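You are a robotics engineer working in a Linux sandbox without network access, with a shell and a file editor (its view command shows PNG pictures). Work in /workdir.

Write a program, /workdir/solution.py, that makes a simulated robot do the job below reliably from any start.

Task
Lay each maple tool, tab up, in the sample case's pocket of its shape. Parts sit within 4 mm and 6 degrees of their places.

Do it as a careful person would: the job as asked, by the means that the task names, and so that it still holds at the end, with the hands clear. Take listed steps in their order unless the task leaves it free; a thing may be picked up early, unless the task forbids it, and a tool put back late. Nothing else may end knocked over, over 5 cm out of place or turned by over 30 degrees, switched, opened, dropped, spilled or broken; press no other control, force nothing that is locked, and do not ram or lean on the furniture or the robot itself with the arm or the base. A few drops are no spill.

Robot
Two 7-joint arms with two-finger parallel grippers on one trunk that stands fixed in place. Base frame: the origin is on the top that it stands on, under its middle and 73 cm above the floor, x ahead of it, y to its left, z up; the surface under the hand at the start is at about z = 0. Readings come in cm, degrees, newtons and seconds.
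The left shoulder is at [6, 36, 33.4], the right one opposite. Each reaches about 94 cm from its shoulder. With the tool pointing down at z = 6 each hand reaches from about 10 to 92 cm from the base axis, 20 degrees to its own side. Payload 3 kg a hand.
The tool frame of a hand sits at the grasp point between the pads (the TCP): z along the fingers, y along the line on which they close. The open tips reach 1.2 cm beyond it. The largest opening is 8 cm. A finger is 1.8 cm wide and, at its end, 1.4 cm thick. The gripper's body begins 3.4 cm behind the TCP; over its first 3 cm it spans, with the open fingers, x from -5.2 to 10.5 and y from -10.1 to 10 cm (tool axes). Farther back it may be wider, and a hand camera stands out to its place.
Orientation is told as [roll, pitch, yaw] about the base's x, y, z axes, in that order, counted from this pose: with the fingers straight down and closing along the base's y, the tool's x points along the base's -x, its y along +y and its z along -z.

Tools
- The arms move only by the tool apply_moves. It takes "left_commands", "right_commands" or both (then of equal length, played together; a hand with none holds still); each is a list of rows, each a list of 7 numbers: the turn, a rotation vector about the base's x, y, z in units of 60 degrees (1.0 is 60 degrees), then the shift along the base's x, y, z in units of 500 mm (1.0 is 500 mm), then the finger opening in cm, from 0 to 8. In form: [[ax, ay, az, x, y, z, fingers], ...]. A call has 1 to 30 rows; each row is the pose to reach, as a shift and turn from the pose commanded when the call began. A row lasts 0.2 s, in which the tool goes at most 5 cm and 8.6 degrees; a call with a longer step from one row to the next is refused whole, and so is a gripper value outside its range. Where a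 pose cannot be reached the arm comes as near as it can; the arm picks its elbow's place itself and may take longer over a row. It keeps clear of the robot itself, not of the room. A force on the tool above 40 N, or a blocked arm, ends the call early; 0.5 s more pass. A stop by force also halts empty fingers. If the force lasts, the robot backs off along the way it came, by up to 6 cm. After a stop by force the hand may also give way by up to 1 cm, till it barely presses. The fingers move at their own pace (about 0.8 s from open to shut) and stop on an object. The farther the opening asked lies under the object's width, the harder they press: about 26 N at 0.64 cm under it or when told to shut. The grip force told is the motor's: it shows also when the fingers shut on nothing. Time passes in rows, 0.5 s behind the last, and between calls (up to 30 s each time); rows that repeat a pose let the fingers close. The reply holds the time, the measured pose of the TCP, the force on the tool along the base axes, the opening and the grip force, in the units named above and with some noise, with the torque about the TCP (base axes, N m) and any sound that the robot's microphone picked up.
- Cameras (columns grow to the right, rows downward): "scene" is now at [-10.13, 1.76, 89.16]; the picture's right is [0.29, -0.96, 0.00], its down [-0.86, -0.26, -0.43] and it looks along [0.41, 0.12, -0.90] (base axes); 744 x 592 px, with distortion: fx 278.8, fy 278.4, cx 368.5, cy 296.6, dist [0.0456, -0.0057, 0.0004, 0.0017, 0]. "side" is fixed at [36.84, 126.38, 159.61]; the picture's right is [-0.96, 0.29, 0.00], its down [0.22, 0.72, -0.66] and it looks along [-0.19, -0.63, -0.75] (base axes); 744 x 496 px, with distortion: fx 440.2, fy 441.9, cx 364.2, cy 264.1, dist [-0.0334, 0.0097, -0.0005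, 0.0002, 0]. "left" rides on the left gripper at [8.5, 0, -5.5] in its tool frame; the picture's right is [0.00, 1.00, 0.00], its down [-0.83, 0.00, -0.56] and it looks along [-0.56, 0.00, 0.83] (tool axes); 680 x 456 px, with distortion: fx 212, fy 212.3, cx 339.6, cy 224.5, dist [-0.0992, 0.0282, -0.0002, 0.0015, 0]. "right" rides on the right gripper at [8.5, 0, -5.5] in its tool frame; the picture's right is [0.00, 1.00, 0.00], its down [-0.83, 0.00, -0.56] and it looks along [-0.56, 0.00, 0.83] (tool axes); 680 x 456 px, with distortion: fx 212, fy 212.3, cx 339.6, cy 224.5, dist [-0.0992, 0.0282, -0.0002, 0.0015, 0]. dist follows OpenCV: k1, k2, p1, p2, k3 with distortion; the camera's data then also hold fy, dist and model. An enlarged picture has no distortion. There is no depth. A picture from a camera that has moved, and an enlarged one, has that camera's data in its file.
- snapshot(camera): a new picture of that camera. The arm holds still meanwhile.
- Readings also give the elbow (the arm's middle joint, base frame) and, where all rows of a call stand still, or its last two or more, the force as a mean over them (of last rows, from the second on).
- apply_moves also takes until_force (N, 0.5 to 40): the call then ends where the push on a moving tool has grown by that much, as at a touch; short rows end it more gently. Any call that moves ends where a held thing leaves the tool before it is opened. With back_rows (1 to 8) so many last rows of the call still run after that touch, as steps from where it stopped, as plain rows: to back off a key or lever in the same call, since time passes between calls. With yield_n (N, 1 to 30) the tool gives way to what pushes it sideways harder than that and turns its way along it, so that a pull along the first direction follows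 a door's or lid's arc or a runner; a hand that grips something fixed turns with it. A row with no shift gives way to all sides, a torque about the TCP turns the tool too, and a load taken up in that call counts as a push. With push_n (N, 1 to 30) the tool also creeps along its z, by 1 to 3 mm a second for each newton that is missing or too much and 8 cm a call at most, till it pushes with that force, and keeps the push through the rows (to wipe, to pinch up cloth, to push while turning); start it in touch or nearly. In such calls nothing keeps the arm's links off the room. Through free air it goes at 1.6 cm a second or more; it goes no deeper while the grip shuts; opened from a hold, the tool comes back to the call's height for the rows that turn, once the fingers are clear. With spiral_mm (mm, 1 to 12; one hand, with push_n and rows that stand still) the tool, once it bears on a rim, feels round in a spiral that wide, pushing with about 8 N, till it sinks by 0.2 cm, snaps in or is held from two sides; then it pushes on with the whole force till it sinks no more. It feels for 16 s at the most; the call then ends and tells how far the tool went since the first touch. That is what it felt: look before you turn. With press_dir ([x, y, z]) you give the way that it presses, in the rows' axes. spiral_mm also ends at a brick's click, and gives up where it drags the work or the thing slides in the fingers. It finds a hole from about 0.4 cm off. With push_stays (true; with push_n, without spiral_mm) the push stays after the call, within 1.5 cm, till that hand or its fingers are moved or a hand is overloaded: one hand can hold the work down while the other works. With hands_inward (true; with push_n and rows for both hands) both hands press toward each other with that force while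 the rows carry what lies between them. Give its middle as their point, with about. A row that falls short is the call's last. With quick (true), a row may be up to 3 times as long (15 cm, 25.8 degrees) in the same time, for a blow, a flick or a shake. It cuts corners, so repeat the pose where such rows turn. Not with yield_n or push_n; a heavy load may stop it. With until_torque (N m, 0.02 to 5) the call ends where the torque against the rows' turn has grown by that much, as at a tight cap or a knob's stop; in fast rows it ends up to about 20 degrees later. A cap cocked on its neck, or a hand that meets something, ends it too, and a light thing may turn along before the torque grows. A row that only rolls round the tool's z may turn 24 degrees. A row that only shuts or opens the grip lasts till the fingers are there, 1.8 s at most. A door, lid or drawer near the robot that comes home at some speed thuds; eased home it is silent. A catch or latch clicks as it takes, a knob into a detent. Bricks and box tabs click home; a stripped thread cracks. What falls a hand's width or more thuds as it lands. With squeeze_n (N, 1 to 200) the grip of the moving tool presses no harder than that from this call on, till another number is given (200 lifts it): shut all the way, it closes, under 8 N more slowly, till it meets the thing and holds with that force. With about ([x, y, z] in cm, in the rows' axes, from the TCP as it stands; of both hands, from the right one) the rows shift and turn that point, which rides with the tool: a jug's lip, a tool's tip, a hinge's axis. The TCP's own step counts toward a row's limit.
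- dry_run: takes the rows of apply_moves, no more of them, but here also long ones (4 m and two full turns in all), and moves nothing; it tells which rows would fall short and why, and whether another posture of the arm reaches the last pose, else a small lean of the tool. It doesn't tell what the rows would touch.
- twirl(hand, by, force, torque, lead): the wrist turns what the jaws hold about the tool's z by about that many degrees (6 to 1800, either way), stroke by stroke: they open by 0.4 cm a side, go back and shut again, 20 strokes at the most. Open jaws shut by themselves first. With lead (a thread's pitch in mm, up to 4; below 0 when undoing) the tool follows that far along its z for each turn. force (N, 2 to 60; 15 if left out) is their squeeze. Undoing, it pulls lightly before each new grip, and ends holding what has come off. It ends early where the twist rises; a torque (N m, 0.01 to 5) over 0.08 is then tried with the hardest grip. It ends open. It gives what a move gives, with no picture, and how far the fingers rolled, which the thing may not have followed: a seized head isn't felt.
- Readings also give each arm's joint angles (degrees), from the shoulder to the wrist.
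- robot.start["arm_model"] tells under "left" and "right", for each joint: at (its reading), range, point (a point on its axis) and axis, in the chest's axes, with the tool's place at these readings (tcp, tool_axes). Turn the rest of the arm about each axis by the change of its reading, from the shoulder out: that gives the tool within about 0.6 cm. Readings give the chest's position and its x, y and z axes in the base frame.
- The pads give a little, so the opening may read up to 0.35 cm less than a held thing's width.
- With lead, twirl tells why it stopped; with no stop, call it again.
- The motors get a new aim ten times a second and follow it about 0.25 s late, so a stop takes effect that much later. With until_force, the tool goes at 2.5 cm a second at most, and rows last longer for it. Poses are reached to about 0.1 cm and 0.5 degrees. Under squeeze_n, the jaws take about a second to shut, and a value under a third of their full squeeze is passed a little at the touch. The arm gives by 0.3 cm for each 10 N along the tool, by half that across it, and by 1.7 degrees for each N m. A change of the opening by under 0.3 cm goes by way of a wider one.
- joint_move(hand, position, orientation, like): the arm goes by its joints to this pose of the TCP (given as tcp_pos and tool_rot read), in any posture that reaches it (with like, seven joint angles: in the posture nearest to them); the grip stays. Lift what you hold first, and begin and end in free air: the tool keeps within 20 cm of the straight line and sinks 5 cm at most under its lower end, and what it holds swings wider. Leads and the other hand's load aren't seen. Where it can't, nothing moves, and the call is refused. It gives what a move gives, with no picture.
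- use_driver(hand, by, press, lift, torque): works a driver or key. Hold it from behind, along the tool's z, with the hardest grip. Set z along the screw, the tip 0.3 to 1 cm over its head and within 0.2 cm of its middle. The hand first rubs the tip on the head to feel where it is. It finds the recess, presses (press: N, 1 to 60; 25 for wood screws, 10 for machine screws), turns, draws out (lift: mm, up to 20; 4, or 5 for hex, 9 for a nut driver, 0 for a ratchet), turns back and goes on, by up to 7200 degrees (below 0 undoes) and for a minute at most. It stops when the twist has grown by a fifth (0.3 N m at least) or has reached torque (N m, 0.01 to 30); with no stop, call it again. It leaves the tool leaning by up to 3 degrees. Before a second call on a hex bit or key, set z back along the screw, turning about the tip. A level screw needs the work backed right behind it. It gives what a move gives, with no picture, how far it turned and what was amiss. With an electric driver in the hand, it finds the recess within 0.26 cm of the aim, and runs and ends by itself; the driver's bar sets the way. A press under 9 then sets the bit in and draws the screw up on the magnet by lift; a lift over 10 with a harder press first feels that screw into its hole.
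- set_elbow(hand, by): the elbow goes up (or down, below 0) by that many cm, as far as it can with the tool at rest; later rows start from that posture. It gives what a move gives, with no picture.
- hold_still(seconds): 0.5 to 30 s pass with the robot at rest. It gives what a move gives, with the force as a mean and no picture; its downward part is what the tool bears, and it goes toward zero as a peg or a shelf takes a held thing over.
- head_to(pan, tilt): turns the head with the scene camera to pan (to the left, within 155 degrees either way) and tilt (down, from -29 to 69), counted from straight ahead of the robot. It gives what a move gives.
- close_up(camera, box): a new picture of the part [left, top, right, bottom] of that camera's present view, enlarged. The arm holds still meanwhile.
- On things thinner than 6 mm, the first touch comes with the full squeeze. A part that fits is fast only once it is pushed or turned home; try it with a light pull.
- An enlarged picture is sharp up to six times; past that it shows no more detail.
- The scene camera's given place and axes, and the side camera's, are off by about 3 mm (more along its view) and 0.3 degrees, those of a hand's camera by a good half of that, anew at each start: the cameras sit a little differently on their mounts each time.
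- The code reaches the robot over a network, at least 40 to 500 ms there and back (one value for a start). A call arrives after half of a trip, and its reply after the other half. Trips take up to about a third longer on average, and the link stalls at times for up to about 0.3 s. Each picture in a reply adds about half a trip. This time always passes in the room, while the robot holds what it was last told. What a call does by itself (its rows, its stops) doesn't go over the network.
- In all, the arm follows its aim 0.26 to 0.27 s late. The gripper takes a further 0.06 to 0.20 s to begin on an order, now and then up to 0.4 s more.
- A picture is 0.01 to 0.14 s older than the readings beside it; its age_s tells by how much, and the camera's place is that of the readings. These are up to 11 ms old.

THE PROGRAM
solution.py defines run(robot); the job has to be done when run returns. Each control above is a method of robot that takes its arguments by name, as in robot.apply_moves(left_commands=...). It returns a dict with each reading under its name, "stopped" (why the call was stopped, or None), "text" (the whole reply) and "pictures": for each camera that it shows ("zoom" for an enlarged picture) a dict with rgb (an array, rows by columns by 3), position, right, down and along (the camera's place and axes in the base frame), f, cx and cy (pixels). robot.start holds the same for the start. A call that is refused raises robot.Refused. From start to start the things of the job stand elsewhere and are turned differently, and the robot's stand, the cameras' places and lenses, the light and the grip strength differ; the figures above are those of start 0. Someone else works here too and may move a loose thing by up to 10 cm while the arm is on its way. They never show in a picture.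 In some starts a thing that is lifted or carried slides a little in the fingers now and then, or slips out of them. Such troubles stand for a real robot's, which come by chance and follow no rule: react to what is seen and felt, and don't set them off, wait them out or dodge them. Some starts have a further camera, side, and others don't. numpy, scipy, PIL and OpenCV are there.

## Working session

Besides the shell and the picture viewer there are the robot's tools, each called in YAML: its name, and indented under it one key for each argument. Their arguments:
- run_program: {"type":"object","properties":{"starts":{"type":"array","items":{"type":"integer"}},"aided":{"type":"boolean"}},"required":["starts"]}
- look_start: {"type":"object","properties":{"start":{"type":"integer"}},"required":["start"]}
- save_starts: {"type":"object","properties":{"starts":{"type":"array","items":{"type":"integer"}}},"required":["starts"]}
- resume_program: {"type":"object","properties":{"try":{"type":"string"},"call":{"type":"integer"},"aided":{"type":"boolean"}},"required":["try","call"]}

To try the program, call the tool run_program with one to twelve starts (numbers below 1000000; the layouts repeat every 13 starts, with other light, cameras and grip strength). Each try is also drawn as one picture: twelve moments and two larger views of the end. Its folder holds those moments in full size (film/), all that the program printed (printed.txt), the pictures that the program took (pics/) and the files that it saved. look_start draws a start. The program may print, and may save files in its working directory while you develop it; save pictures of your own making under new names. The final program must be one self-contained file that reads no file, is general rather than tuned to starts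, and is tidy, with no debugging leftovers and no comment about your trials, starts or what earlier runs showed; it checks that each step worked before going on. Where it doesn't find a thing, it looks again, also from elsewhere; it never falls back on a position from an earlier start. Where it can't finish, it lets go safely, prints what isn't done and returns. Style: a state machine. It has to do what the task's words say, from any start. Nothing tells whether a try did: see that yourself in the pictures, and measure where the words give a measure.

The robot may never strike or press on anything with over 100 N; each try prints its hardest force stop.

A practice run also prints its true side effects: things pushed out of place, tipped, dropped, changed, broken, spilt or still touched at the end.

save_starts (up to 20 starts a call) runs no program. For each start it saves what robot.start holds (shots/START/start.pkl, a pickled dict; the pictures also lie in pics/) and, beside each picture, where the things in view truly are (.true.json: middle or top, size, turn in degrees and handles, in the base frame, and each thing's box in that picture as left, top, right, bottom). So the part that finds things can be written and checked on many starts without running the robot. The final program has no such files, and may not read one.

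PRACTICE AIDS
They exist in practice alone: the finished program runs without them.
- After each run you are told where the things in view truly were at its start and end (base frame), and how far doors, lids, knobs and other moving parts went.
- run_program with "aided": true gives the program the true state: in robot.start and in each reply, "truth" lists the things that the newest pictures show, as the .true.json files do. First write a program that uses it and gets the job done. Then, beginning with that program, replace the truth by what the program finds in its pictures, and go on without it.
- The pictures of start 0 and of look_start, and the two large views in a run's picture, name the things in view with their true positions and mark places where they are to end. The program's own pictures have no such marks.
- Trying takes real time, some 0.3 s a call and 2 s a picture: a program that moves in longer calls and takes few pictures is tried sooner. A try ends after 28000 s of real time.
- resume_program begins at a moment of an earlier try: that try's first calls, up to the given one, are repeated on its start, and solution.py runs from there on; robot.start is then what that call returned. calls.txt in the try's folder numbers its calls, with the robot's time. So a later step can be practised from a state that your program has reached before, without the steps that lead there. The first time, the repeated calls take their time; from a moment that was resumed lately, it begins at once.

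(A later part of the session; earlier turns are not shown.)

```bash
cd /workdir && cat src/50_plan.py
```

```text
# ---------------------------------------------------------------- planning grasps and carries

STANDOFF = 4.0
CARRY_HEIGHT = POCKET_FLOOR + TAB_TOP + 1.6
HEADROOMS = (8, 30, None)  # how far a level carry may rise; None stands for a carry by the joints
UPRIGHT = 15.0
PICK_PLAY, RELEASE_PLAY = 1.8, 0.9


@dataclass(eq=False)
class Grasp:
    """How a tool is taken, in its own frame. The hand comes from `standoff` to `entry` with its jaws at `opening`;
    once they have shut to `width`, it is at `pose`. That differs from `entry` if they draw the tool into line."""
    pose: np.ndarray
    width: float
    cost: float
    entry: np.ndarray
    standoff: np.ndarray
    opening: float


def tab_sites(shape, slides=(0,)):
    """Places to grip the tab, across or from end to end: x, y, the hand's turn, the width, the height underneath."""
    (x, y, _), (length, thickness, _) = shape.tab, shape.tab_size
    return ([(x + slide * (length / 2 - 0.6), y, spin, thickness, BODY_HEIGHT) for slide in slides for spin in (0, 180)]
            + [(x, y, spin, length, BODY_HEIGHT) for spin in (90, 270)])


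def body_sites(shape):
    """Places to grip the body, given like those of the tab."""
    sites = []
    for spin in (0, 90, 180, 270):
        axes = turn(z=spin)[:2, :2]
        along, across = (along_outline(shape.outline, 0.1)[0] @ axes).T
        for middle in np.linspace(along.min() + 0.6, along.max() - 0.6, round(np.ptp(along) / 0.6)):
            strip = np.abs(along - middle) < 0.9
            low, high = across[strip].min(), across[strip].max()
            near, far = along[strip & (across < low + 0.12)], along[strip & (across > high - 0.12)]
            if high - low < 5.5 and min(near.max(), far.max()) - max(near.min(), far.min()) > 0.5:
                sites.append((*axes @ [middle, (low + high) / 2], spin, high - low, 0))
    return sites


def hand_poses(sites, lean, slack, skew=0, offset=0, roll=0):
    """Poses of a hand that leans about its closing line, with its tips `slack` higher than they could be."""
    x, y, spin, _, floor = np.transpose(sites)
    angle = np.radians(lean)
    height = floor + 0.25 + slack + 1.25 * np.cos(angle) + 0.85 * np.abs(np.sin(angle))
    return (shift(x, y, height) @ turn(z=spin + skew) @ FINGERS_DOWN @ shift(-(0.45 + slack) * np.sin(angle), offset)
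            @ turn(x=roll) @ turn(y=lean))


def plain_grasps(shape):
    """Grasps of the tab that leave the tool as it lies."""
    options = []
    for site, lean, slack in itertools.product(tab_sites(shape), (0, 10, -10, 20, -20, 30, -30, 40, 50), (0, 0.7)):
        pose, width = hand_poses(site, lean, slack), site[3]
        cost = abs(lean) / 12 + 2.5 * slack + 3 * (width > TAB_THICKNESS)
        options.append(Grasp(pose, width, cost, pose, raised(pose, STANDOFF), width + PICK_PLAY))
    return options


def righting_grasps(shape, pose, space):
    """Grasps of the tab of a tool that lies in any way, each as deep as the tool's surroundings allow."""
    up, options = pose[2, :3], []
    wood = shape.tab + shape.tab_size * np.mgrid[-0.45:0.5:0.1, -0.45:0.5:0.1, -0.45:0.5:0.1].reshape(3, -1).T
    for site, lean in itertools.product(tab_sites(shape), range(-110, 111, 10)):
        deepest, width = hand_poses(site, lean, 0), site[3]
        closing, fingers = deepest[:3, 1], deepest[:3, 2]
        way = np.maximum(up - 0.3 * fingers, [-2, -2, 0])
        way = unit(way - closing * (way @ closing))
        tries, hand = shift(*np.outer(way, np.arange(0, 1.6, 0.1))) @ deepest, hand_spheres(width + PICK_PLAY)
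        for entry in tries[space.room_clearance(place(pose @ tries, hand[:, :3]), hand[:, 3]) > 0.25][:1]:
            x, _, z = place(inverse(entry), wood).T
            area = np.mean((np.abs(x) < 0.85) & (np.abs(z) < 1.15)) * shape.tab_size.prod() / width
            if area > 0.2:
                cost = (180 - slant(pose @ entry) + abs(lean)) / 24 + 2 / area
                options.append(Grasp(entry, width, cost, entry, shift(*STANDOFF * way) @ entry, width + PICK_PLAY))
    return options


def partly_righted(shape, pose, tilt):
    """The pose in which the tool touches the table with only this much of its present tilt left."""
    tilted = turn(*tilt * unit(np.cross(pose[2, :3], UP)))
    return raised(tilted, -place(tilted, shape.corners)[:, 2].min()) if tilt else tilted


def raised(poses, height):
    return shift(z=height) @ poses


def in_pocket(target):
    return slant(target) < 1 and target[2, 3] > 1


def hover_height(target):
    """How far over its place a tool is brought before it is lowered."""
    return CARRY_HEIGHT - target[2, 3] if in_pocket(target) else STANDOFF


def strain(joints):
    """How awkward postures are."""
    spare = np.minimum(joints - JOINT_LOW, JOINT_HIGH - joints)
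    twisted = np.abs(joints[..., 2]) / 60 + np.abs(joints[..., 4]) / 120
    return np.maximum(20 - spare, 0).sum(-1) / 12 + twisted + np.maximum(joints[..., 3] - 163, 0) / 2


def can_lower(space, joints, uppers, poses, hand):
    """Which postures, with the hand at the upper poses, can take it straight on to the poses."""
    trails, good = space.arm.follow(joints, [poses + (uppers - poses) * share for share in (0.6, 0.25, 0)])
    if good.any():
        good[good] = space.clearance(trails[good][:, [0, 1, 3]].reshape(-1, 7), hand).reshape(-1, 3).min(1) > 0
    return good


def reach_options(spaces, grasps, uppers, poses, play):
    """For each hand and grasp: postures at its upper pose from which the hand can go on to its pose."""
    found, widths = {}, np.array([grasp.width for grasp in grasps])
    for (hand, space), width in itertools.product(spaces.items(), np.unique(widths)):
        spheres, free = hand_spheres(width + play), np.flatnonzero(widths == width)
        free = free[np.minimum(*(space.hand_clearance(ends[free], spheres) for ends in (uppers, poses))) > 0]
        joints, owners = space.arm.postures(uppers[free])
        good = can_lower(space, joints, uppers[free[owners]], poses[free[owners]], spheres)
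        for index in np.argsort(strain(joints)):
            if good[index]:
                known = found.setdefault((hand, grasps[free[owners[index]]]), [])
                if all(np.abs(joints[index] - posture).max() > 20 for posture in known):
                    known.append(joints[index])
    return found


def level_paths(start, end, headroom, rng, count=120, steps=36):
    """Hand paths, the cheapest first, along which the load turns about the vertical only, apart from any tilt
    that it has to lose. Each rises to the carrying height and passes one further point."""
    spin = Rotation.from_matrix(end[:3, :3] @ start[:3, :3].T)
    yaw = (np.degrees(2 * np.arctan2(*spin.as_quat()[2:])) + 180) % 360 - 180
    tilt = (Rotation.from_rotvec(-yaw * UP, degrees=True) * spin).as_rotvec()
    first, last = start[:3, 3], end[:3, 3]
    paths, costs = [], []
    for index in range(count):
        wide = 0.0 if index < 2 else rng.uniform(0.2, 1)
        level = max(first[2], last[2]) + wide * rng.choice([0, headroom, headroom]) * rng.random()
        sweep = yaw - 360 * np.sign(yaw) * (index % 2)
        lifted = np.r_[first[:2] + wide * rng.normal(size=2) * rng.choice([0, 10]), level]
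        middle = np.r_[(first[:2] + last[:2]) / 2 + wide * rng.normal(size=2) * 16, level]
        keys = np.c_[[first, lifted, middle, np.r_[last[:2], level], last],
                     [0, 0, 0.5 + wide * rng.uniform(-0.5, 0.5), 1, 1]]
        legs = np.linalg.norm(np.diff(keys, axis=0) * [1, 1, 1, sweep / 3], axis=1) + 1e-6
        marks = np.linspace(0, legs.sum(), steps + 1)[1:]
        samples = np.transpose([np.interp(marks, np.r_[0, legs.cumsum()], column) for column in keys.T])
        turned = Rotation.from_rotvec(samples[:, 3:] * sweep * UP, degrees=True) * Rotation.from_rotvec(
            samples[:, 3:] * tilt)
        poses = np.tile(np.eye(4), (steps, 1, 1))
        poses[:, :3, :3], poses[:, :3, 3] = turned.as_matrix() @ start[:3, :3], samples[:, :3]
        paths.append(poses)
        costs.append(legs.sum() + 2 * level)
    return np.array(paths)[np.argsort(costs)]


def level_carry(space, joints, end, put, headroom, loaded, hand, rng):
    """A free, level path from this posture to `end`, from where the hand can be lowered to `put`; or None."""
    start = space.arm.tcp(joints)
    paths = level_paths(start, end, headroom, rng)
    away = np.linalg.norm(paths[:, :, None, :3, 3] - [start[:3, 3], end[:3, 3]], axis=-1).min(-1)
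    needed = np.clip(0.15 * (away - 2), 0, 0.8)
    for chunk in np.array_split(np.arange(len(paths)), [6, 50]):
        trails, good = space.arm.follow(np.tile(joints, (len(chunk), 1)), paths[chunk].swapaxes(0, 1))
        good[good] = can_lower(space, trails[good, -1], end, put, hand)
        for index, trail in zip(chunk[good], trails[good]):
            if all((space.clearance(trail[1:][part], loaded) > needed[index][part]).all()
                   for part in (np.s_[2::6], np.s_[:])):
                return paths[index]
    return None


class TightSpot:
    """Breeds a grasp for a tool that lies where the hand barely fits.

    The genes are the site, the lean, the skew, the sideways offset, the roll, the slack and the way of approach."""

    LOW, HIGH = np.array([0, -40, -35, -1, -1, 0, -0.3]), np.array([1, 75, 35, 1, 1, 1, 1])
    ROOM_ENOUGH = 0.9

    def __init__(self, space, shape, pose, rng):
        self.space, self.pose, self.rng, self.shape = space, pose, rng, shape
        tab, body = tab_sites(shape, (-1, -0.5, 0, 0.5, 1)), body_sites(shape)
        self.sites = np.array(tab * (len(body) // len(tab) + 1) + body)
        self.surface = np.insert(shape.edge_points[::4], 3, -0.15, 1)

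    def grasps(self, genes):
        """One Grasp whose fields are stacks, with a row for each row of genes."""
        choice, lean, skew, offset, roll, slack, way = genes.T
        sites = self.sites[(choice * 0.9999 * len(self.sites)).astype(int)]
        width, on_tab = sites[:, 3], sites[:, 4] > 0
        span = (width + 1.8 * np.abs(np.sin(np.radians(skew)))) / np.cos(np.radians(skew)) + 1.3
        offset = offset * np.maximum(8 - span, 0) / np.where(width > TAB_THICKNESS, 2, 10)
        opening, slack = np.minimum(span + 2 * np.abs(offset), 8), slack * np.where(on_tab, 0.9, 0.65)
        roll = roll * np.degrees(np.arcsin(slack / (opening / 2 + 1)))
        entry = hand_poses(sites, lean, slack, skew, offset, roll)
        standoff = entry @ turn(y=-way * lean) @ shift(z=-STANDOFF) @ turn(y=way * lean)
        cost = (np.abs(lean) / 12 + np.abs(skew) / 6 + np.abs(offset) + np.abs(roll) / 3 + 2.5 * slack
                + 3 * (width > TAB_THICKNESS) + 10 * (span > 8))
        return Grasp(hand_poses(sites, lean, slack), width, cost, entry, standoff, opening)

    def hand_room(self, grasps):
        """Clearance of the hand from the tool and its surroundings, and of the tool once it is drawn into line."""
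        hand, radii = hand_spheres(grasps.opening), radii_of(hand_spheres(0))
        halfway = (grasps.entry * 3 + grasps.standoff) / 4
        own = np.minimum(*(least_gaps(place(poses, hand[..., :3]), radii, self.surface)
                           for poses in (grasps.entry, halfway)))
        drawn = place(self.pose @ grasps.entry @ inverse(grasps.pose), self.shape.spheres[:, :3])
        drawn[..., 2] = np.maximum(drawn[..., 2], self.pose[2, 3] + 1.5)
        room = self.space.room_clearance(drawn, np.full(drawn.shape[1], 0.1))
        hand[:, -2 * len(FINGER_SPHERES):, 2] -= 0.4
        return np.min([4 * (own - 0.15), room, *(self.space.hand_clearance(self.pose @ poses, hand)
                                                 for poses in (grasps.entry, grasps.standoff))], 0)

    def judge(self, genes, joints):
        """Postures near the given ones at the grasps' standoffs, their clearance on the way in, and their merit."""
        grasps, arm = self.grasps(genes), self.space.arm
        joints, met = arm.solve(joints, self.pose @ grasps.standoff, 12, spare=4.0)
        trails, good = arm.follow(joints, [self.pose @ grasps.entry])
        hand = hand_spheres(grasps.opening)
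        hand[:, -2 * len(FINGER_SPHERES):, 2] -= 0.4
        room = np.min([self.hand_room(grasps), *(self.space.clearance(trails[:, end], hand) for end in (0, 1))], 0)
        room = np.where(met & good, room, -50)
        return joints, room, np.minimum(room, self.ROOM_ENOUGH) - 0.04 * (grasps.cost + strain(joints))

    def breed(self, generations=30):
        """The best grasp found and the posture at its standoff, or None."""
        rng, arm, span = self.rng, self.space.arm, self.HIGH - self.LOW
        genes = rng.uniform(self.LOW, self.HIGH, (6000, len(span)))
        room = np.concatenate([self.hand_room(self.grasps(part)) for part in np.array_split(genes, 12)])
        genes = genes[np.argsort(-np.minimum(room, 0) - 0.5 * rng.random(len(room)))[:250]]
        goals = self.pose @ self.grasps(genes).standoff
        joints, owners = arm.postures(goals, rng)
        if not len(joints):
            return None
        genes = genes[owners]
        for generation in range(generations):
            joints, room, merit = self.judge(genes, joints)
            order = np.argsort(-merit)
            kin = np.unique(np.c_[genes[order, 0], np.round(joints[order] / 40)], axis=0, return_index=True)[1]
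            best = order[np.sort(kin)[:40 - generation]]
            parents = np.repeat(best, 240 // len(best))
            vigour = rng.random((len(parents), 1)) * (np.diff(parents, prepend=-1) == 0)[:, None]
            change = rng.normal(size=genes[parents].shape) * np.r_[0, 0.1 * span[1:]]
            result = genes[best[0]], joints[best[0]], room[best[0]]
            genes = np.clip(genes[parents] + vigour * change, self.LOW, self.HIGH)
            joints = joints[parents] + vigour * rng.normal(size=(len(parents), 7)) * 10
        genes, posture, room = result
        fields = vars(self.grasps(genes[None])).values()
        return (Grasp(*(values[0] for values in fields)), posture, room) if room > 0 else None


@dataclass
class Transfer:
    """How a tool gets to a target. `posture` has the hand at the grasp's standoff, each of `ends` has it over the
    target, and `path` is a level way between them if there is one."""
    hand: str
    shape: Shape
    grasp: Grasp
    posture: np.ndarray
    target: np.ndarray
    ends: list
    path: np.ndarray = None

    @property
    def to_pocket(self):
        return in_pocket(self.target)

    @property
    def load(self):
        return np.vstack([hand_spheres(self.grasp.width), placed_spheres(inverse(self.grasp.pose), self.shape.spheres)])

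    def find_path(self, space, joints, headroom, rng):
        """Look for a level way from this posture. Tells whether there is one."""
        put = self.target @ self.grasp.pose
        self.path = level_carry(space, joints, raised(put, hover_height(self.target)), put, headroom, self.load,
                                hand_spheres(self.grasp.width + RELEASE_PLAY), rng)
        return self.path is not None


def grasps_among(reaches):
    return list({grasp: None for _, grasp in reaches})


class Planner:
    """Finds out how one tool gets into its pocket, unlike the transfers that have `failed`."""

    def __init__(self, scene, shape, failed, rng):
        self.scene, self.shape, self.failed, self.rng = scene, shape, failed, rng
        self.spaces = {hand: Space(hand, scene.boxes(without=shape)) for hand in HANDS}
        self.plain = plain_grasps(shape)
        self.seats = [(seat, self.puts(self.plain, seat)) for seat in scene.seats(shape)]

    def picks(self, grasps, pose):
        ends = np.reshape([(grasp.standoff, grasp.entry) for grasp in grasps], (-1, 2, 4, 4))
        return reach_options(self.spaces, grasps, *(pose @ ends).swapaxes(0, 1), PICK_PLAY)

    def puts(self, grasps, target):
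        poses = target @ np.reshape([grasp.pose for grasp in grasps], (-1, 4, 4))
        return reach_options(self.spaces, grasps, raised(poses, hover_height(target)), poses, RELEASE_PLAY)

    def failures_like(self, option):
        return sum(np.exp(-(apart(option.grasp.pose, failed.grasp.pose)[1] / 25) ** 2) for failed in self.failed
                   if (failed.hand, failed.to_pocket) == (option.hand, option.to_pocket))

    def cost(self, option):
        return option.grasp.cost + strain(option.posture) + strain(option.ends[0]) + 4 * self.failures_like(option)

    def transfer(self, picks, targets, headroom, patience=8):
        """The cheapest transfer that has a hand and a grasp in common at both ends, and a way between them."""
        options = [Transfer(hand, self.shape, grasp, posture, target, puts[hand, grasp])
                   for target, puts in targets for (hand, grasp), postures in picks.items() if (hand, grasp) in puts
                   for posture in postures[:2]]
        options = sorted((option for option in options if self.failures_like(option) < 1.5), key=self.cost)
        for option in options[:patience if headroom else 2]:
            space = self.spaces[option.hand]
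            if (option.find_path(space, option.posture, headroom, self.rng) if headroom
                    else space.route(option.posture, option.ends[0], option.load, self.rng)):
                return option
        return None

    def open_spots(self, near, count=24):
        """Poses on the table, drawn at random, at which the tool would lie well clear of everything."""
        scene, rng = self.scene, self.rng
        spots = place(scene.case, rng.uniform([*TABLE_LOW + 12, 0], [TABLE_HIGH[0] - 12, 12, 0], (400, 3)))
        room = np.min([box.distance(spots + UP) for box in scene.boxes(without=self.shape)], 0) - self.shape.radius
        reach = np.min([np.linalg.norm(spots - arm.base[:3, 3], axis=1) for arm in ARMS.values()], 0)
        merit = np.minimum(room, 5) - np.maximum(26 - reach, 0) - np.maximum(18 - np.linalg.norm(spots, axis=1), 0)
        merit -= np.linalg.norm(spots - near[:3, 3], axis=1) / 25
        order = np.argsort(-merit + rng.uniform(0, 3, len(spots)))
        return [shift(*spots[index, :2]) @ turn(z=rng.uniform(0, 360)) for index in order[room[order] > 1.5][:count]]

    def to_table(self, picks, pose, headroom, tilt=0):
        """A transfer that leaves the tool, with this much of its tilt, where it can go on to its pocket."""
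        onward = grasps_among(reach for _, puts in self.seats for reach in puts)
        for spot in self.open_spots(pose):
            target = spot @ partly_righted(self.shape, pose, tilt)
            first = self.transfer(picks, [(target, self.puts(grasps_among(picks), target))], headroom, patience=3)
            if first and self.transfer(self.picks(onward, spot), self.seats, HEADROOMS[0], patience=3):
                return first
        return None

    def ways_from(self, picks, pose):
        """Attempts at a transfer with one of these picks: low and level rather than high, to the pocket rather than
        to the table, and upright rather than only less tilted."""
        for headroom in HEADROOMS if picks else ():
            if slant(pose) < UPRIGHT:
                seats = [(seat, self.puts(grasps_among(picks), seat)) for seat, _ in self.seats]
                yield self.transfer(picks, seats, headroom)
            for tilt in (0, 25, 55, 90):
                if tilt < max(slant(pose) - 40, 1):
                    yield self.to_table(picks, pose, headroom, tilt)

    def ways(self):
        """Attempts at a transfer, with ever more awkward grasps."""
        pose = self.scene.tools[self.shape]
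        if slant(pose) < UPRIGHT:
            yield from self.ways_from(self.picks(self.plain, pose), pose)
        if slant(pose) > 1 or pose[2, 3] > 1:
            grasps = righting_grasps(self.shape, pose, self.spaces[HANDS[0]])
            yield from self.ways_from(self.picks(grasps, pose), pose)
        if slant(pose) < UPRIGHT:
            bred = {hand: TightSpot(space, self.shape, pose, self.rng).breed() for hand, space in self.spaces.items()}
            yield from self.ways_from({(hand, best[0]): [best[1]] for hand, best in bred.items() if best}, pose)

    def plan(self):
        """The next transfer of the tool, or None."""
        return next(filter(None, self.ways()), None)

    def way_back(self, transfer, joints):
        """A transfer that takes the tool from the hand, in this posture, to the table; or None."""
        picks, here = {(transfer.hand, transfer.grasp): [joints]}, ARMS[transfer.hand].tcp(joints)
        return next(filter(None, (self.to_table(picks, here, headroom) for headroom in HEADROOMS)), None)
```

```bash
cd /workdir && cat src/60_job.py
```

```text
# ---------------------------------------------------------------- the job

TOUCH, BUMP, PRESS = 3.0, 6.0, 8.0
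MOST_ATTEMPTS, MOST_LOOKS, MOST_SETBACKS = 10, 30, 50


class Job:
    """A state machine: each state is a method that gives the next one."""

    def __init__(self, link):
        self.robot, self.scene = Robot(link), Scene()
        self.observer = Observer(self.robot, self.scene)
        self.calibrated = False
        self.transfer = None
        self.held = None  # the tool's pose in the hand
        self.failed = {shape: [] for shape in SHAPES}
        self.attempts = {shape: 0 for shape in SHAPES}
        self.setbacks = self.looks = self.inspections = 0

    def run(self):
        state = self.clear_view
        while state is not None:
            try:
                state = state()
            except Setback as setback:
                print(f"{state.__name__}: {setback}")
                self.setbacks += 1
                state = self.recover if self.setbacks < MOST_SETBACKS + 5 else self.report

    # ---- helpers

    def travel(self, hand, joints, carried=None):
        """Take an arm to a posture, with the other one out of its way and well over whatever lies about."""
        robot = self.robot
        if joints is not PARKED:
            self.park(other(hand))
        carried = hand_spheres(robot.jaws[hand]) if carried is None else carried
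        centres, radii = ARMS[hand].spheres([robot.joints(hand), joints], carried)
        lowest = (centres[..., 2] - radii)[:, -len(carried):].min()
        robot.travel(hand, joints, self.scene.boxes() + self.scene.litter(lowest - 0.5), carried)

    def park(self, *hands):
        for hand in hands:
            if apart(self.robot.tcp(hand), ARMS[hand].tcp(PARKED))[0] > 3:
                self.travel(hand, PARKED)

    def visit(self, hands, points, distances, slants, earlier=(), weights=None):
        """Take one of the hands to where its camera sees these points. Gives that hand, or None."""
        weights = np.ones(len(points)) if weights is None else weights
        for _ in range(3):
            found = weights.any() and self.observer.viewpoint(hands, points, weights, distances, slants, earlier)
            if found:
                with suppress(NoWay):
                    self.travel(*found)
                    return found[0]
        return None

    def lose(self, shape, point):
        self.scene.lose(shape, point)
        self.looks = 0

    def planner(self, shape):
        return Planner(self.scene, shape, self.failed[shape], self.robot.rng)

    def gripping(self):
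        return self.held is not None and self.robot.width(self.transfer.hand) > 0.35

    def measure_held(self, least_slide):
        """Look how the tool sits in the fingers; a smaller slide than the one given is taken for none."""
        hand, shape = self.transfer.hand, self.transfer.shape
        tcp = self.robot.tcp(hand)
        pose = tcp @ self.held
        view = self.observer.tool_close_up(hand, shape, pose)
        slid = fit_shape([view], shape, pose, SINKING, WIDE_REACHES).pose
        match = fit_shape([view], shape, slid if apart(slid, pose)[0] > least_slide else pose)
        found = match.good(seen=0.1, agreement=0.6)
        if found:
            self.held = inverse(tcp) @ match.pose
        return found

    def lower(self, goal, force=TOUCH):
        """Lower the held tool to a pose, or until it touches. Gives the height of its underside."""
        hand = self.transfer.hand
        self.robot.glide(hand, [raised(goal, -0.4) @ inverse(self.held)], stride=0.2, until_force=force)
        if not self.gripping():
            raise Setback(f"the {self.transfer.shape.name} has left the fingers")
        return (self.robot.tcp(hand) @ self.held)[2, 3]

    # ---- states: getting to know the table

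    def clear_view(self):
        """Take both hands up and aside, over anything that may stand on the table."""
        robot = self.robot
        unknown = [Box(np.eye(4), *span) for span in (
            ([25, -80, 0], [90, 80, 33]), ([70, -300, 0], [90, 300, 200]), ([-20, -90, 0], [80, 90, 8]))]
        for hand in HANDS:
            x, _, z = robot.tcp(hand)[:3, 3]
            lifted = raised(robot.tcp(hand), max(38 - z, 0))
            robot.glide(hand, [lifted, nudged(lifted, [min(48 - x, 0), 0, 0])])
        for hand in sorted(HANDS, key=lambda hand: ARMS[hand].mirror * robot.tcp(hand)[1, 3]):
            robot.travel(hand, PARKED, unknown, hand_spheres(robot.jaws[hand]))
        return self.find_case

    def find_case(self):
        for pan, tilt in ((0, 62), (25, 55), (-25, 55), (0, 45)):
            self.robot.call("head_to", pan=pan, tilt=tilt)
            view = self.robot.snapshot("scene", [])
            if self.observer.locate_case(view):
                self.observer.locate_leaflet(view)
                return self.calibrate
        print("The sample case was not found.")
        return self.report

    def calibrate(self):
        """Look at the pockets from several sides, to learn where exactly the case and the hands' cameras are."""
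        robot, scene, views = self.robot, self.scene, {hand: [] for hand in HANDS}
        points = place(scene.case, POCKET_RIMS[::25, :3]) + 0.1 * UP
        for hand in HANDS:
            while len(views[hand]) < 4 and self.visit([hand], points, (13, 24), (0, 40), views[hand]):
                views[hand].append(robot.snapshot(hand, scene.furniture()))
            if not views[hand]:
                raise Setback(f"the {hand} hand cannot look into the case")
        on_table, spread = shift(z=-scene.case[2, 3]) @ scene.case, ROUGH * [1, 1, 0.1, 1, 1, 1]
        fits = [fit_rim(views[hand], POCKET_RIMS, on_table, spread, 2 * MOUNT_SPREAD, WIDE_REACHES) for hand in HANDS]
        if min(agreement for _, _, agreement in fits) < CASE_AGREEMENT:
            raise Setback("the hands' cameras do not see the case where the head's camera does")
        scene.put_case(between(fits[0][0], fits[1][0], 2)[0])
        for hand in HANDS:
            robot.mounts[hand] = fit_rim(views[hand], POCKET_RIMS, scene.case, FIXED, 2 * MOUNT_SPREAD, WIDE_REACHES)[1]
        self.park(*HANDS)
        close = self.observer.case_close_up(robot.snapshot("scene", []), scene.case)
        robot.mounts["scene"] = fit_rim([close], POCKET_RIMS, scene.case, FIXED, 4 * MOUNT_SPREAD, WIDE_REACHES)[1]
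        self.calibrated = True
        return self.survey

    def survey(self):
        """Look over the table from the head."""
        scene = self.scene
        self.park(*HANDS)
        view = self.robot.snapshot("scene", [])
        case, _, agreement = fit_rim([self.observer.case_close_up(view, scene.case)], POCKET_RIMS, scene.case)
        if agreement < CASE_AGREEMENT or apart(case, scene.case)[0] > 0.3:
            self.calibrated = False
            raise Setback("the case has moved")
        self.observer.locate_leaflet(view)
        self.observer.look("scene")
        return self.choose

    def search(self):
        """Look with a hand where a missing tool may be."""
        scene = self.scene
        spots = scene.spots()
        weights = scene.curiosity * np.all([box.distance(spots) > 0.2 for box in scene.boxes()], 0)
        hand = self.visit(HANDS, spots[weights > 0], (18, 38), (0, 50), weights=weights[weights > 0])
        if hand is None:
            scene.curiosity[:] = 1
            return self.survey
        self.observer.look(hand)
        return self.choose

    def examine(self):
        """Look from several sides at wood that could not be made out."""
        observer, point, views = self.observer, self.scene.puzzles.pop(), []
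        points = block(point + 2 * UP, (3, 3, 1))
        for count in range(1, 6):
            hand = self.visit(HANDS, points, (14, 28), (10, 55), views)
            if hand is None:
                break
            views.append(observer.spot_close_up(hand, self.robot.lens(hand), point))
            patch = observer.patch_near(views[-1], point, 6)
            if patch is None and count == 1:
                break
            if patch is not None and count > 1 and observer.identify_flat(views, patch):
                break
            if count > 2 and observer.identify_stray(views, point):
                break
        return self.choose

    # ---- states: moving a tool

    def choose(self):
        """Find what is missing, then take the next tool for which there is a way."""
        scene, self.transfer = self.scene, None
        if self.setbacks >= MOST_SETBACKS:
            return self.retire
        if scene.missing and self.looks < MOST_LOOKS:
            self.looks += 1
            return self.examine if scene.puzzles else self.search
        for shape in SHAPES:
            if shape in scene.tools and shape not in scene.seated and self.attempts[shape] < MOST_ATTEMPTS:
                self.transfer = self.planner(shape).plan()
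                if self.transfer:
                    self.attempts[shape] += 1
                    return self.approach
        return self.inspect

    def approach(self):
        """Bring the open hand over the tool, and look where exactly the tool is."""
        scene, transfer = self.scene, self.transfer
        hand, shape, expected = transfer.hand, transfer.shape, scene.tools[transfer.shape]
        self.robot.set_jaws(hand, transfer.grasp.opening)
        self.travel(hand, transfer.posture)
        match = fit_shape([self.observer.tool_close_up(hand, shape, expected)], shape, expected)
        distance, angle = apart(match.pose, expected)
        if not match.good(seen=0.2, agreement=0.65 if slant(expected) < 1 else 0.45) or distance > 1.2:
            print(f"The {shape.name} is not where it was.")
            self.lose(shape, expected[:3, 3])
            self.observer.look(hand)
            return self.choose
        scene.note(shape, match.pose)
        return self.grasp if distance < 0.6 and angle < 6 else self.choose

    def grasp(self):
        robot, scene, transfer = self.robot, self.scene, self.transfer
        hand, shape, grasp = transfer.hand, transfer.shape, transfer.grasp
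        standoff, entry = scene.tools[shape] @ [grasp.standoff, grasp.entry]
        onward = [] if transfer.path is None else [*transfer.path[1::2], transfer.target @ grasp.pose]
        robot.rehearse(hand, [standoff, entry, standoff, *onward])
        robot.move(hand, between(standoff, entry, 5)[1:2])
        robot.glide(hand, [entry], stride=0.5, until_force=BUMP)
        bumped = apart(robot.tcp(hand), entry)[0] > 0.45
        if not bumped:
            robot.set_jaws(hand, 0)
        if bumped or abs(robot.width(hand) - grasp.width) > 0.35 + 0.1 * grasp.width:
            robot.set_jaws(hand, grasp.opening)
            robot.move(hand, [standoff], stride=1.2)
            self.lose(shape, entry[:3, 3])
            raise Setback(f"the fingers did not get hold of the {shape.name}")
        self.held = inverse(robot.tcp(hand)) @ entry @ inverse(grasp.pose)
        del scene.tools[shape]
        self.measure_held(least_slide=np.inf)
        robot.move(hand, [standoff], stride=1.2)
        return self.carry

    def carry(self):
        """Take the tool over its target: level if that can be, else by the joints."""
        robot, transfer = self.robot, self.transfer
        hand, space = transfer.hand, robot.space(transfer.hand, self.scene.boxes())
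        for _ in range(12):
            joints, path = robot.joints(hand), transfer.path
            if path is None or space.room_along(joints, path, transfer.load).min() < -0.4:
                if not any(transfer.find_path(space, joints, room, robot.rng) for room in sorted(HEADROOMS[:2] * 3)):
                    break
            robot.move(hand, transfer.path[:18])
            transfer.path = transfer.path[18:]
            if not len(transfer.path):
                return self.seat if transfer.to_pocket else self.set_down
        self.travel(hand, transfer.ends[0], transfer.load)
        return self.seat if transfer.to_pocket else self.set_down

    def seat(self):
        """Lower the tool into its pocket; where it meets the foam instead, line it up anew."""
        robot, hand, seat = self.robot, self.transfer.hand, self.transfer.target
        self.measure_held(least_slide=0.27)
        robot.glide(hand, [raised(seat, POCKET_DEPTH + 0.8) @ inverse(self.held)], stride=0.7, until_force=TOUCH)
        for retry, offset in enumerate(((0, 0), (0, 0), (0.15, 0), (-0.15, 0), (0, 0.15), (0, -0.15))):
            if not (self.gripping() and self.measure_held(least_slide=0 if retry else 0.27)):
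                raise Setback(f"the {self.transfer.shape.name} does not sit in the fingers as it should")
            goal = seat @ shift(*offset)
            robot.settle(hand, raised(goal, POCKET_DEPTH + 0.5) @ inverse(self.held), self.held[:3, 3])
            height = self.lower(goal)
            if POCKET_FLOOR + 0.3 < height < FOAM_TOP - 0.3:
                height = self.lower(goal, PRESS)
            if height < POCKET_FLOOR + 0.45:
                return self.release
            robot.move(hand, [raised(goal, POCKET_DEPTH + 0.7) @ inverse(self.held)])
        raise Setback(f"the {self.transfer.shape.name} does not go into its pocket")

    def set_down(self):
        self.lower(self.transfer.target)
        return self.release

    def release(self):
        """Let go, rise, and look how the tool lies."""
        robot, scene, transfer = self.robot, self.scene, self.transfer
        hand, shape, target, self.held = transfer.hand, transfer.shape, transfer.target, None
        robot.set_jaws(hand, transfer.grasp.width + RELEASE_PLAY)
        scene.tools[shape] = target
        robot.move(hand, [raised(robot.tcp(hand), hover_height(target))], stride=1.2)
        view = self.observer.tool_close_up(hand, shape, target)
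        if transfer.to_pocket:
            if self.observer.confirm_seated([view], shape):
                print(f"The {shape.name} is in its pocket.")
                return self.choose
        else:
            match = fit_shape([view], shape, target)
            if match.good(seen=0.2):
                scene.note(shape, match.pose)
                return self.choose
        self.lose(shape, target[:3, 3])
        scene.puzzles.append(target[:3, 3])
        return self.choose

    # ---- states: after a setback

    def recover(self):
        if self.transfer is None:
            return self.retire if self.setbacks >= MOST_SETBACKS else self.survey if self.calibrated else self.clear_view
        self.failed[self.transfer.shape].append(self.transfer)
        return self.take_back if self.gripping() and self.transfer.to_pocket else self.let_go

    def take_back(self):
        """Return the tool to the table, to take it anew from there."""
        transfer = self.transfer = replace(self.transfer, target=np.eye(4))
        robot, hand = self.robot, transfer.hand
        pose = robot.tcp(hand) @ self.held
        if self.scene.over_case(pose[:3, 3]):
            robot.move(hand, [raised(robot.tcp(hand), max(CARRY_HEIGHT - pose[2, 3], 0))], stride=1.2)
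        back = self.planner(transfer.shape).way_back(transfer, robot.joints(hand))
        self.transfer = back or transfer
        return self.carry if back else self.let_go

    def let_go(self):
        """Put down what the hand may still hold right where it is, free the hand and look round."""
        robot, hand, shape = self.robot, self.transfer.hand, self.transfer.shape
        if self.gripping():
            pose = robot.tcp(hand) @ self.held
            robot.glide(hand, [raised(robot.tcp(hand), -pose[2, 3] - 0.4)], stride=0.4, until_force=TOUCH)
        if robot.jaws[hand] == 0:
            robot.set_jaws(hand, self.transfer.grasp.width + PICK_PLAY)
            self.lose(shape, robot.tcp(hand)[:3, 3])
        self.transfer = self.held = None
        rise = [robot.tcp(hand), raised(robot.tcp(hand), STANDOFF)]
        room = robot.space(hand, self.scene.boxes()).room_along(robot.joints(hand), rise, hand_spheres(robot.jaws[hand]))
        if room[1] > min(room[0], 0):
            robot.glide(hand, rise[1:], stride=1.2, until_force=BUMP)
        self.observer.look(hand)
        return self.survey

    # ---- states: ending

    def inspect(self):
        """See that every tool still lies in its pocket, and go back for any that does not."""
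        scene, observer = self.scene, self.observer
        self.park(*HANDS)
        self.inspections += 1
        self.failed = {shape: [] for shape in SHAPES}
        view = observer.case_close_up(self.robot.snapshot("scene", []), scene.case)
        for shape in [shape for shape in SHAPES if shape in scene.seated]:
            if not observer.confirm_seated([view], shape):
                scene.puzzles.append(scene.tools[shape][:3, 3])
                self.lose(shape, scene.puzzles[-1])
        done = len(scene.seated) == len(SHAPES)
        return self.report if done or self.inspections > 3 else self.choose

    def retire(self):
        self.park(*HANDS)
        return self.report

    def report(self):
        left = [shape.name for shape in SHAPES if shape not in self.scene.seated]
        print(f"Not in the case: {', '.join(left)}." if left else "All tools are in their pockets.")


def run(robot):
    Job(robot).run()
```

```bash
cd /workdir && cat src/30_vision.py
```

```text
# ---------------------------------------------------------------- vision

class Camera:
    """A picture's geometry. `pose` has the axes right, down and along."""

    def __init__(self, picture, pose=None):
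        if pose is None:
            pose = shift(*picture["position"])
            axes = np.transpose([picture["right"], picture["down"], picture["along"]])
            pose[:3, :3] = Rotation.from_matrix(axes).as_matrix()
        self.pose = pose
        self.size = np.array(picture["rgb"].shape[1::-1])
        self.focal = np.array([picture["f"], picture.get("fy", picture["f"])], float)
        self.centre = np.array([picture["cx"], picture["cy"]], float)
        self.distortion = np.array(picture.get("dist", np.zeros(5)), float)

    @property
    def eye(self):
        return self.pose[:3, 3]

    def project(self, points):
        local = (points - self.eye) @ self.pose[:3, :3]
        x, y = np.moveaxis(local[..., :2] / np.maximum(local[..., 2:], 0.01), -1, 0)
        k1, k2, p1, p2, k3 = self.distortion
        square = np.minimum(x * x + y * y, 5.0)
        gain = 1 + square * (k1 + square * (k2 + square * k3))
        bent = [x * gain + 2 * p1 * x * y + p2 * (square + 2 * x * x),
                y * gain + p1 * (square + 2 * y * y) + 2 * p2 * x * y]
        return np.clip(np.stack(bent, -1) * self.focal + self.centre, -3e4, 3e4)

    def on_level(self, pixels, height):
        """Where the rays through these pixels meet a level plane."""
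        flat = ((np.asarray(pixels, float) - self.centre) / self.focal).reshape(-1, 1, 2)
        flat = cv2.undistortPoints(flat, np.eye(3), self.distortion)[:, 0]
        rays = np.c_[flat, np.ones(len(flat))] @ self.pose[:3, :3].T
        return self.eye + rays * (height - self.eye[2]) / np.minimum(rays[:, 2:], -1e-3)

    def frames(self, points, border=3):
        pixels = self.project(points)
        return ((pixels >= border) & (pixels < self.size - border)).all(-1)

    def scale(self, points):
        """Pixels to the cm at these points."""
        return self.focal[0] / np.linalg.norm(points - self.eye, axis=-1)


def hidden(eye, points, boxes, spheres=np.zeros((0, 4))):
    """Which points the boxes and spheres hide from the eye."""
    lengths, rays = np.linalg.norm(points - eye, axis=1), unit(points - eye)
    result = np.zeros(len(points), bool)
    for offset, radius in zip(spheres[:, :3] - eye, spheres[:, 3]):
        ahead = rays @ offset
        along = np.clip(ahead, 0, lengths)
        result |= offset @ offset - along * (2 * ahead - along) < radius ** 2
    for box in boxes:
        result |= box.hides(eye, points)
    return result


class View(Camera):
    """A picture, with what stood in the way when it was taken. The camera sat at `mount` on its `carrier`."""

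    def __init__(self, picture, carrier, mount, boxes=(), spheres=np.zeros((0, 4))):
        super().__init__(picture, carrier @ mount)
        self.carrier, self.mount, self.boxes, self.spheres = carrier, mount, boxes, spheres
        self.rgb = cv2.GaussianBlur(np.asarray(picture["rgb"], np.float32), (0, 0), 0.7)
        self.light = np.log(self.rgb.mean(2) + 10)
        red, blue = self.rgb[..., 0], self.rgb[..., 2] * self.grey_ratio()
        self.wood = np.clip(((red - blue) / (red + blue + 100) - 0.02) / 0.065, 0, 1)

    def grey_ratio(self):
        """Red over blue of the grey table and foam, which gives the colour cast."""
        pixels = np.mgrid[4:self.size[0]:12, 4:self.size[1]:12].reshape(2, -1).T
        colours = self.rgb[pixels[:, 1], pixels[:, 0]] + 1
        ratios = colours[:, 0] / colours[:, 2]
        ground = self.on_level(pixels, 0)
        grey = (colours.min(1) > 30) & (colours.max(1) < 235) & (ratios < 1.3)
        table = grey & (np.abs(ground[:, :2] - [32, 0]) < [42, 65]).all(1)
        chosen = table if table.sum() > 50 else grey
        return float(np.median(ratios[chosen])) if chosen.any() else 1.0

    def among(self, boxes):
        """The same picture, with these boxes standing in it."""
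        view = copy.copy(self)
        view.boxes = boxes
        return view

    def sees(self, points):
        return self.frames(points) & ~hidden(self.eye, points, self.boxes, self.spheres)

    def shows_other_wood(self, pixels):
        """At which pixels a known thing shows its brown."""
        brown = map_coordinates(self.wood, pixels.T[::-1], order=1, mode="nearest") > 0.5
        if brown.any():
            brown &= hidden(self.eye, self.on_level(pixels, 0), [box for box in self.boxes if box.brown])
        return brown

    def sample(self, image, points):
        pixels = self.project(points)
        return map_coordinates(image, [pixels[..., 1], pixels[..., 0]], order=1, mode="nearest")


def find_edges(image, pixels, normals, reach):
    """Along each normal, the offset of the strongest nearby fall in the image, and its height."""
    count = int(np.clip(2 * reach, 5, 24))
    spacing = max(reach / count, 0.5)
    steps = np.arange(-count - 3, count + 4) * spacing
    lines = pixels[:, None] + normals[:, None] * steps[:, None]
    profile = map_coordinates(image, [lines[..., 1], lines[..., 0]], order=1, mode="nearest")
    fall = (profile[:, :-4] + profile[:, 1:-3] - profile[:, 3:-1] - profile[:, 4:]) / 2
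    steps = steps[2:-2]
    best = (fall * (1 - 0.4 * (steps / steps[-1]) ** 2))[:, 1:-1].argmax(1) + 1
    before, at, after = (fall[np.arange(len(best)), best + k] for k in (-1, 0, 1))
    return steps[best] + spacing * np.clip((before - after) / (2 * (before - 2 * at + after) - 1e-6), -1, 1), at


def robust_step(jacobian, offsets, spread, prior, drift):
    """Least-squares step that discounts outliers; `prior` is each unknown's spread, `drift` its value so far."""
    step = np.zeros(len(prior))
    for _ in range(5):
        weights = 1 / (spread ** 2 + (offsets - jacobian @ step) ** 2)
        normal = jacobian.T @ (jacobian * weights[:, None]) + np.diag(prior ** -2.0)
        step = np.linalg.solve(normal, jacobian.T @ (weights * offsets) - drift / prior ** 2)
    return step


def twist(values):
    return shift(*values[:3]) @ turn(*values[3:])


def draw_shape(shape, to_pixels, size):
    """The shape's silhouette; `to_pixels` takes points of its frame to the pixels of a mask of this size."""
    mask = np.zeros(size[::-1], np.uint8)
    corners = np.round(to_pixels(shape.corners) * 16).astype(np.int32)
    for loops in shape.faces:
        cv2.fillPoly(mask, [corners[loop] for loop in loops], 1, cv2.LINE_8, 4)
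    for wall in corners[shape.walls]:
        cv2.fillConvexPoly(mask, wall, 1, cv2.LINE_8, 4)
    return mask


def silhouette(view, shape, pose):
    """Points of the shape on its silhouette, their outward normals in the picture, and which are in sight."""
    points = place(pose, shape.edge_points)
    pixels = view.project(points)
    along = unit(view.project(points + 0.05 * shape.edge_directions @ pose[:3, :3].T) - pixels)
    normals = along[:, ::-1] * [1, -1]
    low = pixels.min(0)
    zoom = min(25 / view.scale(pose[:3, 3]), 500 / (np.ptp(pixels, axis=0).max() + 1))
    size = (np.ptp(pixels, axis=0) * zoom).astype(int) + 16
    mask = draw_shape(shape, lambda p: np.clip((view.project(place(pose, p)) - low) * zoom + 8, -999, 999), size)

    def covered(offset):
        column, row = np.round((pixels - low) * zoom + 8 + normals * offset).astype(int).T
        return mask[row, column] > 0

    ahead, behind = covered(1.8) | covered(5), covered(-1.8) | covered(-5)
    rim = ahead != behind
    normals = np.where(ahead[:, None], -normals, normals)
    return shape.edge_points[rim], normals[rim], view.sees(points[rim] + 0.15 * UP)


@dataclass
class Match:
    """A shape fitted to pictures: `seen` is the share of its silhouette in sight, `agreement` the share of that
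    which lies on an edge of wood."""
    shape: object
    pose: np.ndarray
    agreement: float
    seen: float
    length: float

    @property
    def score(self):
        return self.length * (2 * self.agreement - 1)

    def good(self, seen, agreement=0.75):
        return self.agreement > agreement and self.seen > seen


YAWS = np.array([turn(z=yaw) for yaw in np.arange(0, 360, 7.5)])
WOOD_BLEED = 0.35  # pixels by which blur widens wood
LYING = np.array([3, 3, 1e-3, 1e-3, 1e-3, 20])
SINKING = np.array([1e-3, 1e-3, 3, 1e-3, 1e-3, 1e-3])
FREE = np.array([3, 3, 3, 20, 20, 20])
WIDE_REACHES = (1.2, 0.9, 0.7, 0.45, 0.3, 0.2, 0.15)


def fit_shape(views, shape, pose, spread=LYING, reaches=(0.7, 0.4, 0.25, 0.15)):
    """Move the pose until the shape's silhouette lies on the edges of wood in the views.

    `spread` tells how far the shape's tab may be off along and about the base's axes."""
    pivot = shift(*place(pose, shape.tab))
    start, values = inverse(pivot) @ pose, np.zeros(6)
    for reach in reaches:
        jacobians, offsets, count, hits, total = [], [], 0, 0, 0
        for view in views:
            points, normals, seen = silhouette(view, shape, pose)
            points, normals, total = points[seen], normals[seen], total + len(seen)
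            scale = view.scale(pivot[:3, 3])
            pixels = view.project(place(pose, points))
            offset, strength = find_edges(view.wood, pixels, normals, reach * scale)
            offset, found = offset - WOOD_BLEED, strength > 0.3
            agreeing = found & (np.abs(offset) < 1 + 0.08 * scale)
            telling = agreeing | ~view.shows_other_wood(pixels + 0.15 * scale * normals)
            count, hits, found = count + telling.sum(), hits + agreeing.sum(), found & (telling | (reach > 0.5))
            moved = [view.project(place(pivot @ twist(values + 0.01 * e) @ start, points)) for e in np.eye(6)]
            jacobians.append(((moved - pixels) * normals).sum(-1).T[found] / 0.01 / scale)
            offsets.append(offset[found] / scale)
        values += robust_step(np.vstack(jacobians), np.concatenate(offsets), reach / 3, spread / 4, values)
        pose = pivot @ twist(values) @ start
    return Match(shape, pose, hits / max(count, 1), count / max(total, 1), count * EDGE_SPACING / len(views))


POCKET_RIMS = np.vstack([shape.pocket_rim() for shape in SHAPES])
LEAFLET_RIM = leaflet_rim()
ROUGH, FIXED = np.array([2, 2, 0.05, 1e-3, 1e-3, 5]), np.full(6, 1e-3)
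MOUNT_SPREAD = np.array([0.3, 0.3, 0.4, 0.3, 0.3, 0.3])
CASE_AGREEMENT = 0.55


def fit_rim(views, rim, pose, spread=ROUGH, mount_spread=FIXED, reaches=(0.7, 0.45, 0.3, 0.2)):
    """Move a thing, and the one camera of the views on its mount, until the light falls off across its rim.

    Each row of `rim` is a point and the rim's direction there, with the dark side to its left.
    Gives the thing's pose, the camera's mount and the share of the rim in sight that agrees."""
    values, mount = np.zeros(12), views[0].mount

    def project(view, guess, points):
        shifted = view.pose @ inverse(view.carrier @ mount @ twist(guess[6:]))
        return view.project(place(shifted @ pose @ twist(guess[:6]), points))

    for reach in reaches:
        jacobians, offsets, count, hits = [], [], 0, 0
        for view in views:
            placed = place(pose @ twist(values[:6]), rim[:, :3])
            seen = view.sees(placed + 0.1 * UP)
            points, directions = rim[seen, :3], rim[seen, 3:]
            pixels = project(view, values, points)
            darkward = unit(project(view, values, points + 0.05 * directions) - pixels)[:, ::-1] * [1, -1]
            scale = np.median(view.scale(placed[seen])) if seen.any() else 1.0
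            offset, strength = find_edges(view.light, pixels, darkward, reach * scale)
            found = strength > 0.08
            count += len(found)
            hits += np.sum(found & (np.abs(offset) < 0.7 + 0.06 * scale))
            moved = [project(view, values + 0.01 * e, points) for e in np.eye(12)]
            jacobians.append(((moved - pixels) * darkward).sum(-1).T[found] / 0.01 / scale)
            offsets.append(offset[found] / scale)
        prior = np.r_[spread, mount_spread] / 4
        values += robust_step(np.vstack(jacobians), np.concatenate(offsets), reach / 3, prior, values)
    return pose @ twist(values[:6]), mount @ twist(values[6:]), hits / max(count, 100)


def level_grid(middle, half, step):
    """A level square of points whose columns run along x and whose rows run along y."""
    rows, columns = np.mgrid[-half:half + 1, -half:half + 1]
    return middle + np.dstack([columns, rows, 0 * rows]) * step


def spot_case(view, filled):
    """The pose at which the case's pattern matches the picture best; `filled` are the shapes that lie in it."""
    def detail(image):
        return cv2.GaussianBlur(image, (0, 0), 0.8) - cv2.GaussianBlur(image, (0, 0), 4)

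    step, half = 0.4, 56
    grid = level_grid(np.array([35, 0, FOAM_TOP + 0.3]), 170, step)
    picture = detail(view.sample(view.light, grid))
    corners = np.array([(1, 1), (-1, 1), (-1, -1), (1, -1)])
    areas = [(corners * CASE_HALF, 1.5), (corners * (CASE_HALF - CASE_RIM), 0)] + [
        (shape.outline + shape.seats[0][:2, 3], 0.6 if shape in filled else -0.6) for shape in SHAPES]
    found = []
    for yaw in range(0, 360, 3):
        pattern = np.zeros((2 * half + 1,) * 2, np.float32)
        for outline, shade in areas:
            pixels = outline @ turn(z=yaw)[:2, :2].T / step + half
            cv2.fillPoly(pattern, [np.round(pixels * 16).astype(np.int32)], shade, cv2.LINE_8, 4)
        _, score, _, (column, row) = cv2.minMaxLoc(cv2.matchTemplate(picture, detail(pattern), cv2.TM_CCOEFF_NORMED))
        found.append((score, yaw, *grid[row + half, column + half, :2]))
    _, yaw, x, y = max(found)
    return shift(x, y) @ turn(z=yaw)


def spot_leaflet(view, case):
    """The pose on the table at which the leaflet's board stands out best from its surroundings."""
    points, directions = np.hsplit(LEAFLET_RIM[::8], 2)
    outward = np.cross(LEAFLET_BOARD[:3, :3] @ [0, -1, 0], directions)
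    spots = place(case, np.mgrid[-66:66:1.5, -10:36:1.5, 0:1].reshape(3, -1).T)
    found = []
    for yaw in heading(case) + np.arange(-40, 41, 5):
        inside, outside = (view.sample(view.light, spots[:, None] + place(turn(z=yaw), points + side * outward))
                           for side in (-0.7, 1.5))
        scores = np.clip(inside - outside, -0.6, 0.6).mean(1)
        found.append((scores.max(), yaw, *spots[scores.argmax(), :2]))
    _, yaw, x, y = max(found)
    return shift(x, y) @ turn(z=yaw)


def wood_patches(view, wood, ground):
    """The patches of a mask of wood, the largest first, as the points of the ground that they cover."""
    rows, columns = np.nonzero(wood)
    if not len(rows):
        return []
    points = ground(view, np.c_[columns, rows])
    kept = np.isfinite(points[:, 2])
    kept[kept] = view.sees(points[kept] + 0.2 * UP)
    mask = np.zeros(wood.shape, np.uint8)
    mask[rows[kept], columns[kept]] = 1
    labels = cv2.connectedComponents(mask)[1][rows, columns]
    areas = np.bincount(labels[kept], view.scale(points[kept]) ** -2, 1)
    return [points[labels == label] for label in np.argsort(-areas) if areas[label] > 1.2]


def flat_poses(view, patch, shapes, count):
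    """The shapes and flat poses whose silhouettes cover a patch of wood best."""
    step, half = 0.25, 44
    middle = np.r_[(patch[:, :2].min(0) + patch[:, :2].max(0)) / 2, np.median(patch[:, 2])]
    grid = level_grid(middle, half + 28, step)
    seen = view.sees(grid.reshape(-1, 3) + 0.2 * UP).reshape(grid.shape[:2])
    near = cKDTree(patch[:, :2]).query(grid[..., :2])[0] < 0.8
    evidence = np.float32(np.minimum(2 * view.sample(view.wood, grid) - 1, near) * seen)

    def to_pixels(points):
        rays = points + middle - view.eye
        flat = view.eye + rays * (middle[2] - view.eye[2]) / np.minimum(rays[:, 2:], -0.1)
        return np.clip((flat - middle)[:, :2] / step + half, -999, 999)

    found = []
    for shape in shapes:
        poses, scores = [], []
        for pose in YAWS:
            mask = draw_shape(shape, lambda points: to_pixels(place(pose, points)), (2 * half + 1,) * 2)
            _, score, _, (column, row) = cv2.minMaxLoc(cv2.matchTemplate(evidence, np.float32(mask), cv2.TM_CCORR))
            poses.append(shift(*grid[row + half, column + half]) @ pose)
            scores.append(score)
        peaks = (scores >= np.roll(scores, 1)) & (scores > np.roll(scores, -1))
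        found += [(scores[index], shape, poses[index]) for index in np.flatnonzero(peaks)]
    return [entry[1:] for entry in sorted(found, key=lambda entry: -entry[0])[:count]]


class Carving:
    """A block of space over a point, carved by views: how likely each of its cells is to lie in a stray tool."""

    STEP, HALF_WIDTH, HEIGHT = 0.4, 13.0, 13.0

    def __init__(self, point):
        self.corner = np.r_[point[:2] - self.HALF_WIDTH, 0]
        counts = (np.array([2 * self.HALF_WIDTH, 2 * self.HALF_WIDTH, self.HEIGHT]) / self.STEP).astype(int)
        self.cells = self.corner + self.STEP * np.indices(counts).reshape(3, -1).T
        self.votes = np.zeros(counts)

    def add(self, view, stray_wood):
        """A cell in sight gains by stray wood, keeps by known wood and loses by anything else."""
        seen = view.sees(self.cells)
        votes = np.where(stray_wood, 1, 1.7 * view.wood - 1.5)
        self.votes.reshape(-1)[seen] += view.sample(votes, self.cells[seen])

    def poses(self, shape, count, rng):
        """Different poses, turned in any way, at which the shape gathers most votes."""
        votes = gaussian_filter(self.votes, 0.6)
        plan = np.argwhere(draw_shape(shape, lambda points: points[:, 1::-1] * 10 + 80, (160, 160))) / 10 - 8
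        filling = np.vstack([np.c_[rng.choice(plan, 80), rng.uniform(0.1, BODY_HEIGHT - 0.1, 80)],
                             shape.tab + shape.tab_size * rng.uniform(-0.5, 0.5, (30, 3))])

        def gathered(poses):
            return map_coordinates(votes, ((place(poses, filling) - self.corner) / self.STEP).T, order=0).mean(0)

        seeds = rng.choice(self.cells[np.argsort(-votes, axis=None)[:300]], 12000)
        poses = np.tile(np.eye(4), (len(seeds), 1, 1))
        poses[:, :3, :3] = Rotation.from_quat(rng.normal(size=(len(seeds), 4))).as_matrix()
        poses = shift(*seeds.T) @ poses @ shift(*-rng.choice(filling, len(seeds)).T)
        poses = poses[np.argsort(-gathered(poses))[:300]]
        for vigour in np.geomspace(1, 0.15, 30):
            changes = rng.normal(size=(6, len(poses) * 8)) * (rng.random((6, len(poses) * 8)) < 0.5) * vigour
            changes[:, ::8] = 0
            trials = np.repeat(poses, 8, 0) @ shift(*changes[:3] * [[2], [1], [1]]) @ turn(*changes[3:] * [[50], [15], [15]])
            scores = gathered(trials).reshape(-1, 8)
            poses = trials[8 * np.arange(len(poses)) + scores.argmax(1)]
        found = []
        for pose in poses[np.argsort(-scores.max(1))]:
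            if len(found) < count and all(np.hypot(*np.divide(apart(pose, old), (1.5, 25))) > 1 for old in found):
                found.append(pose)
        return found
```

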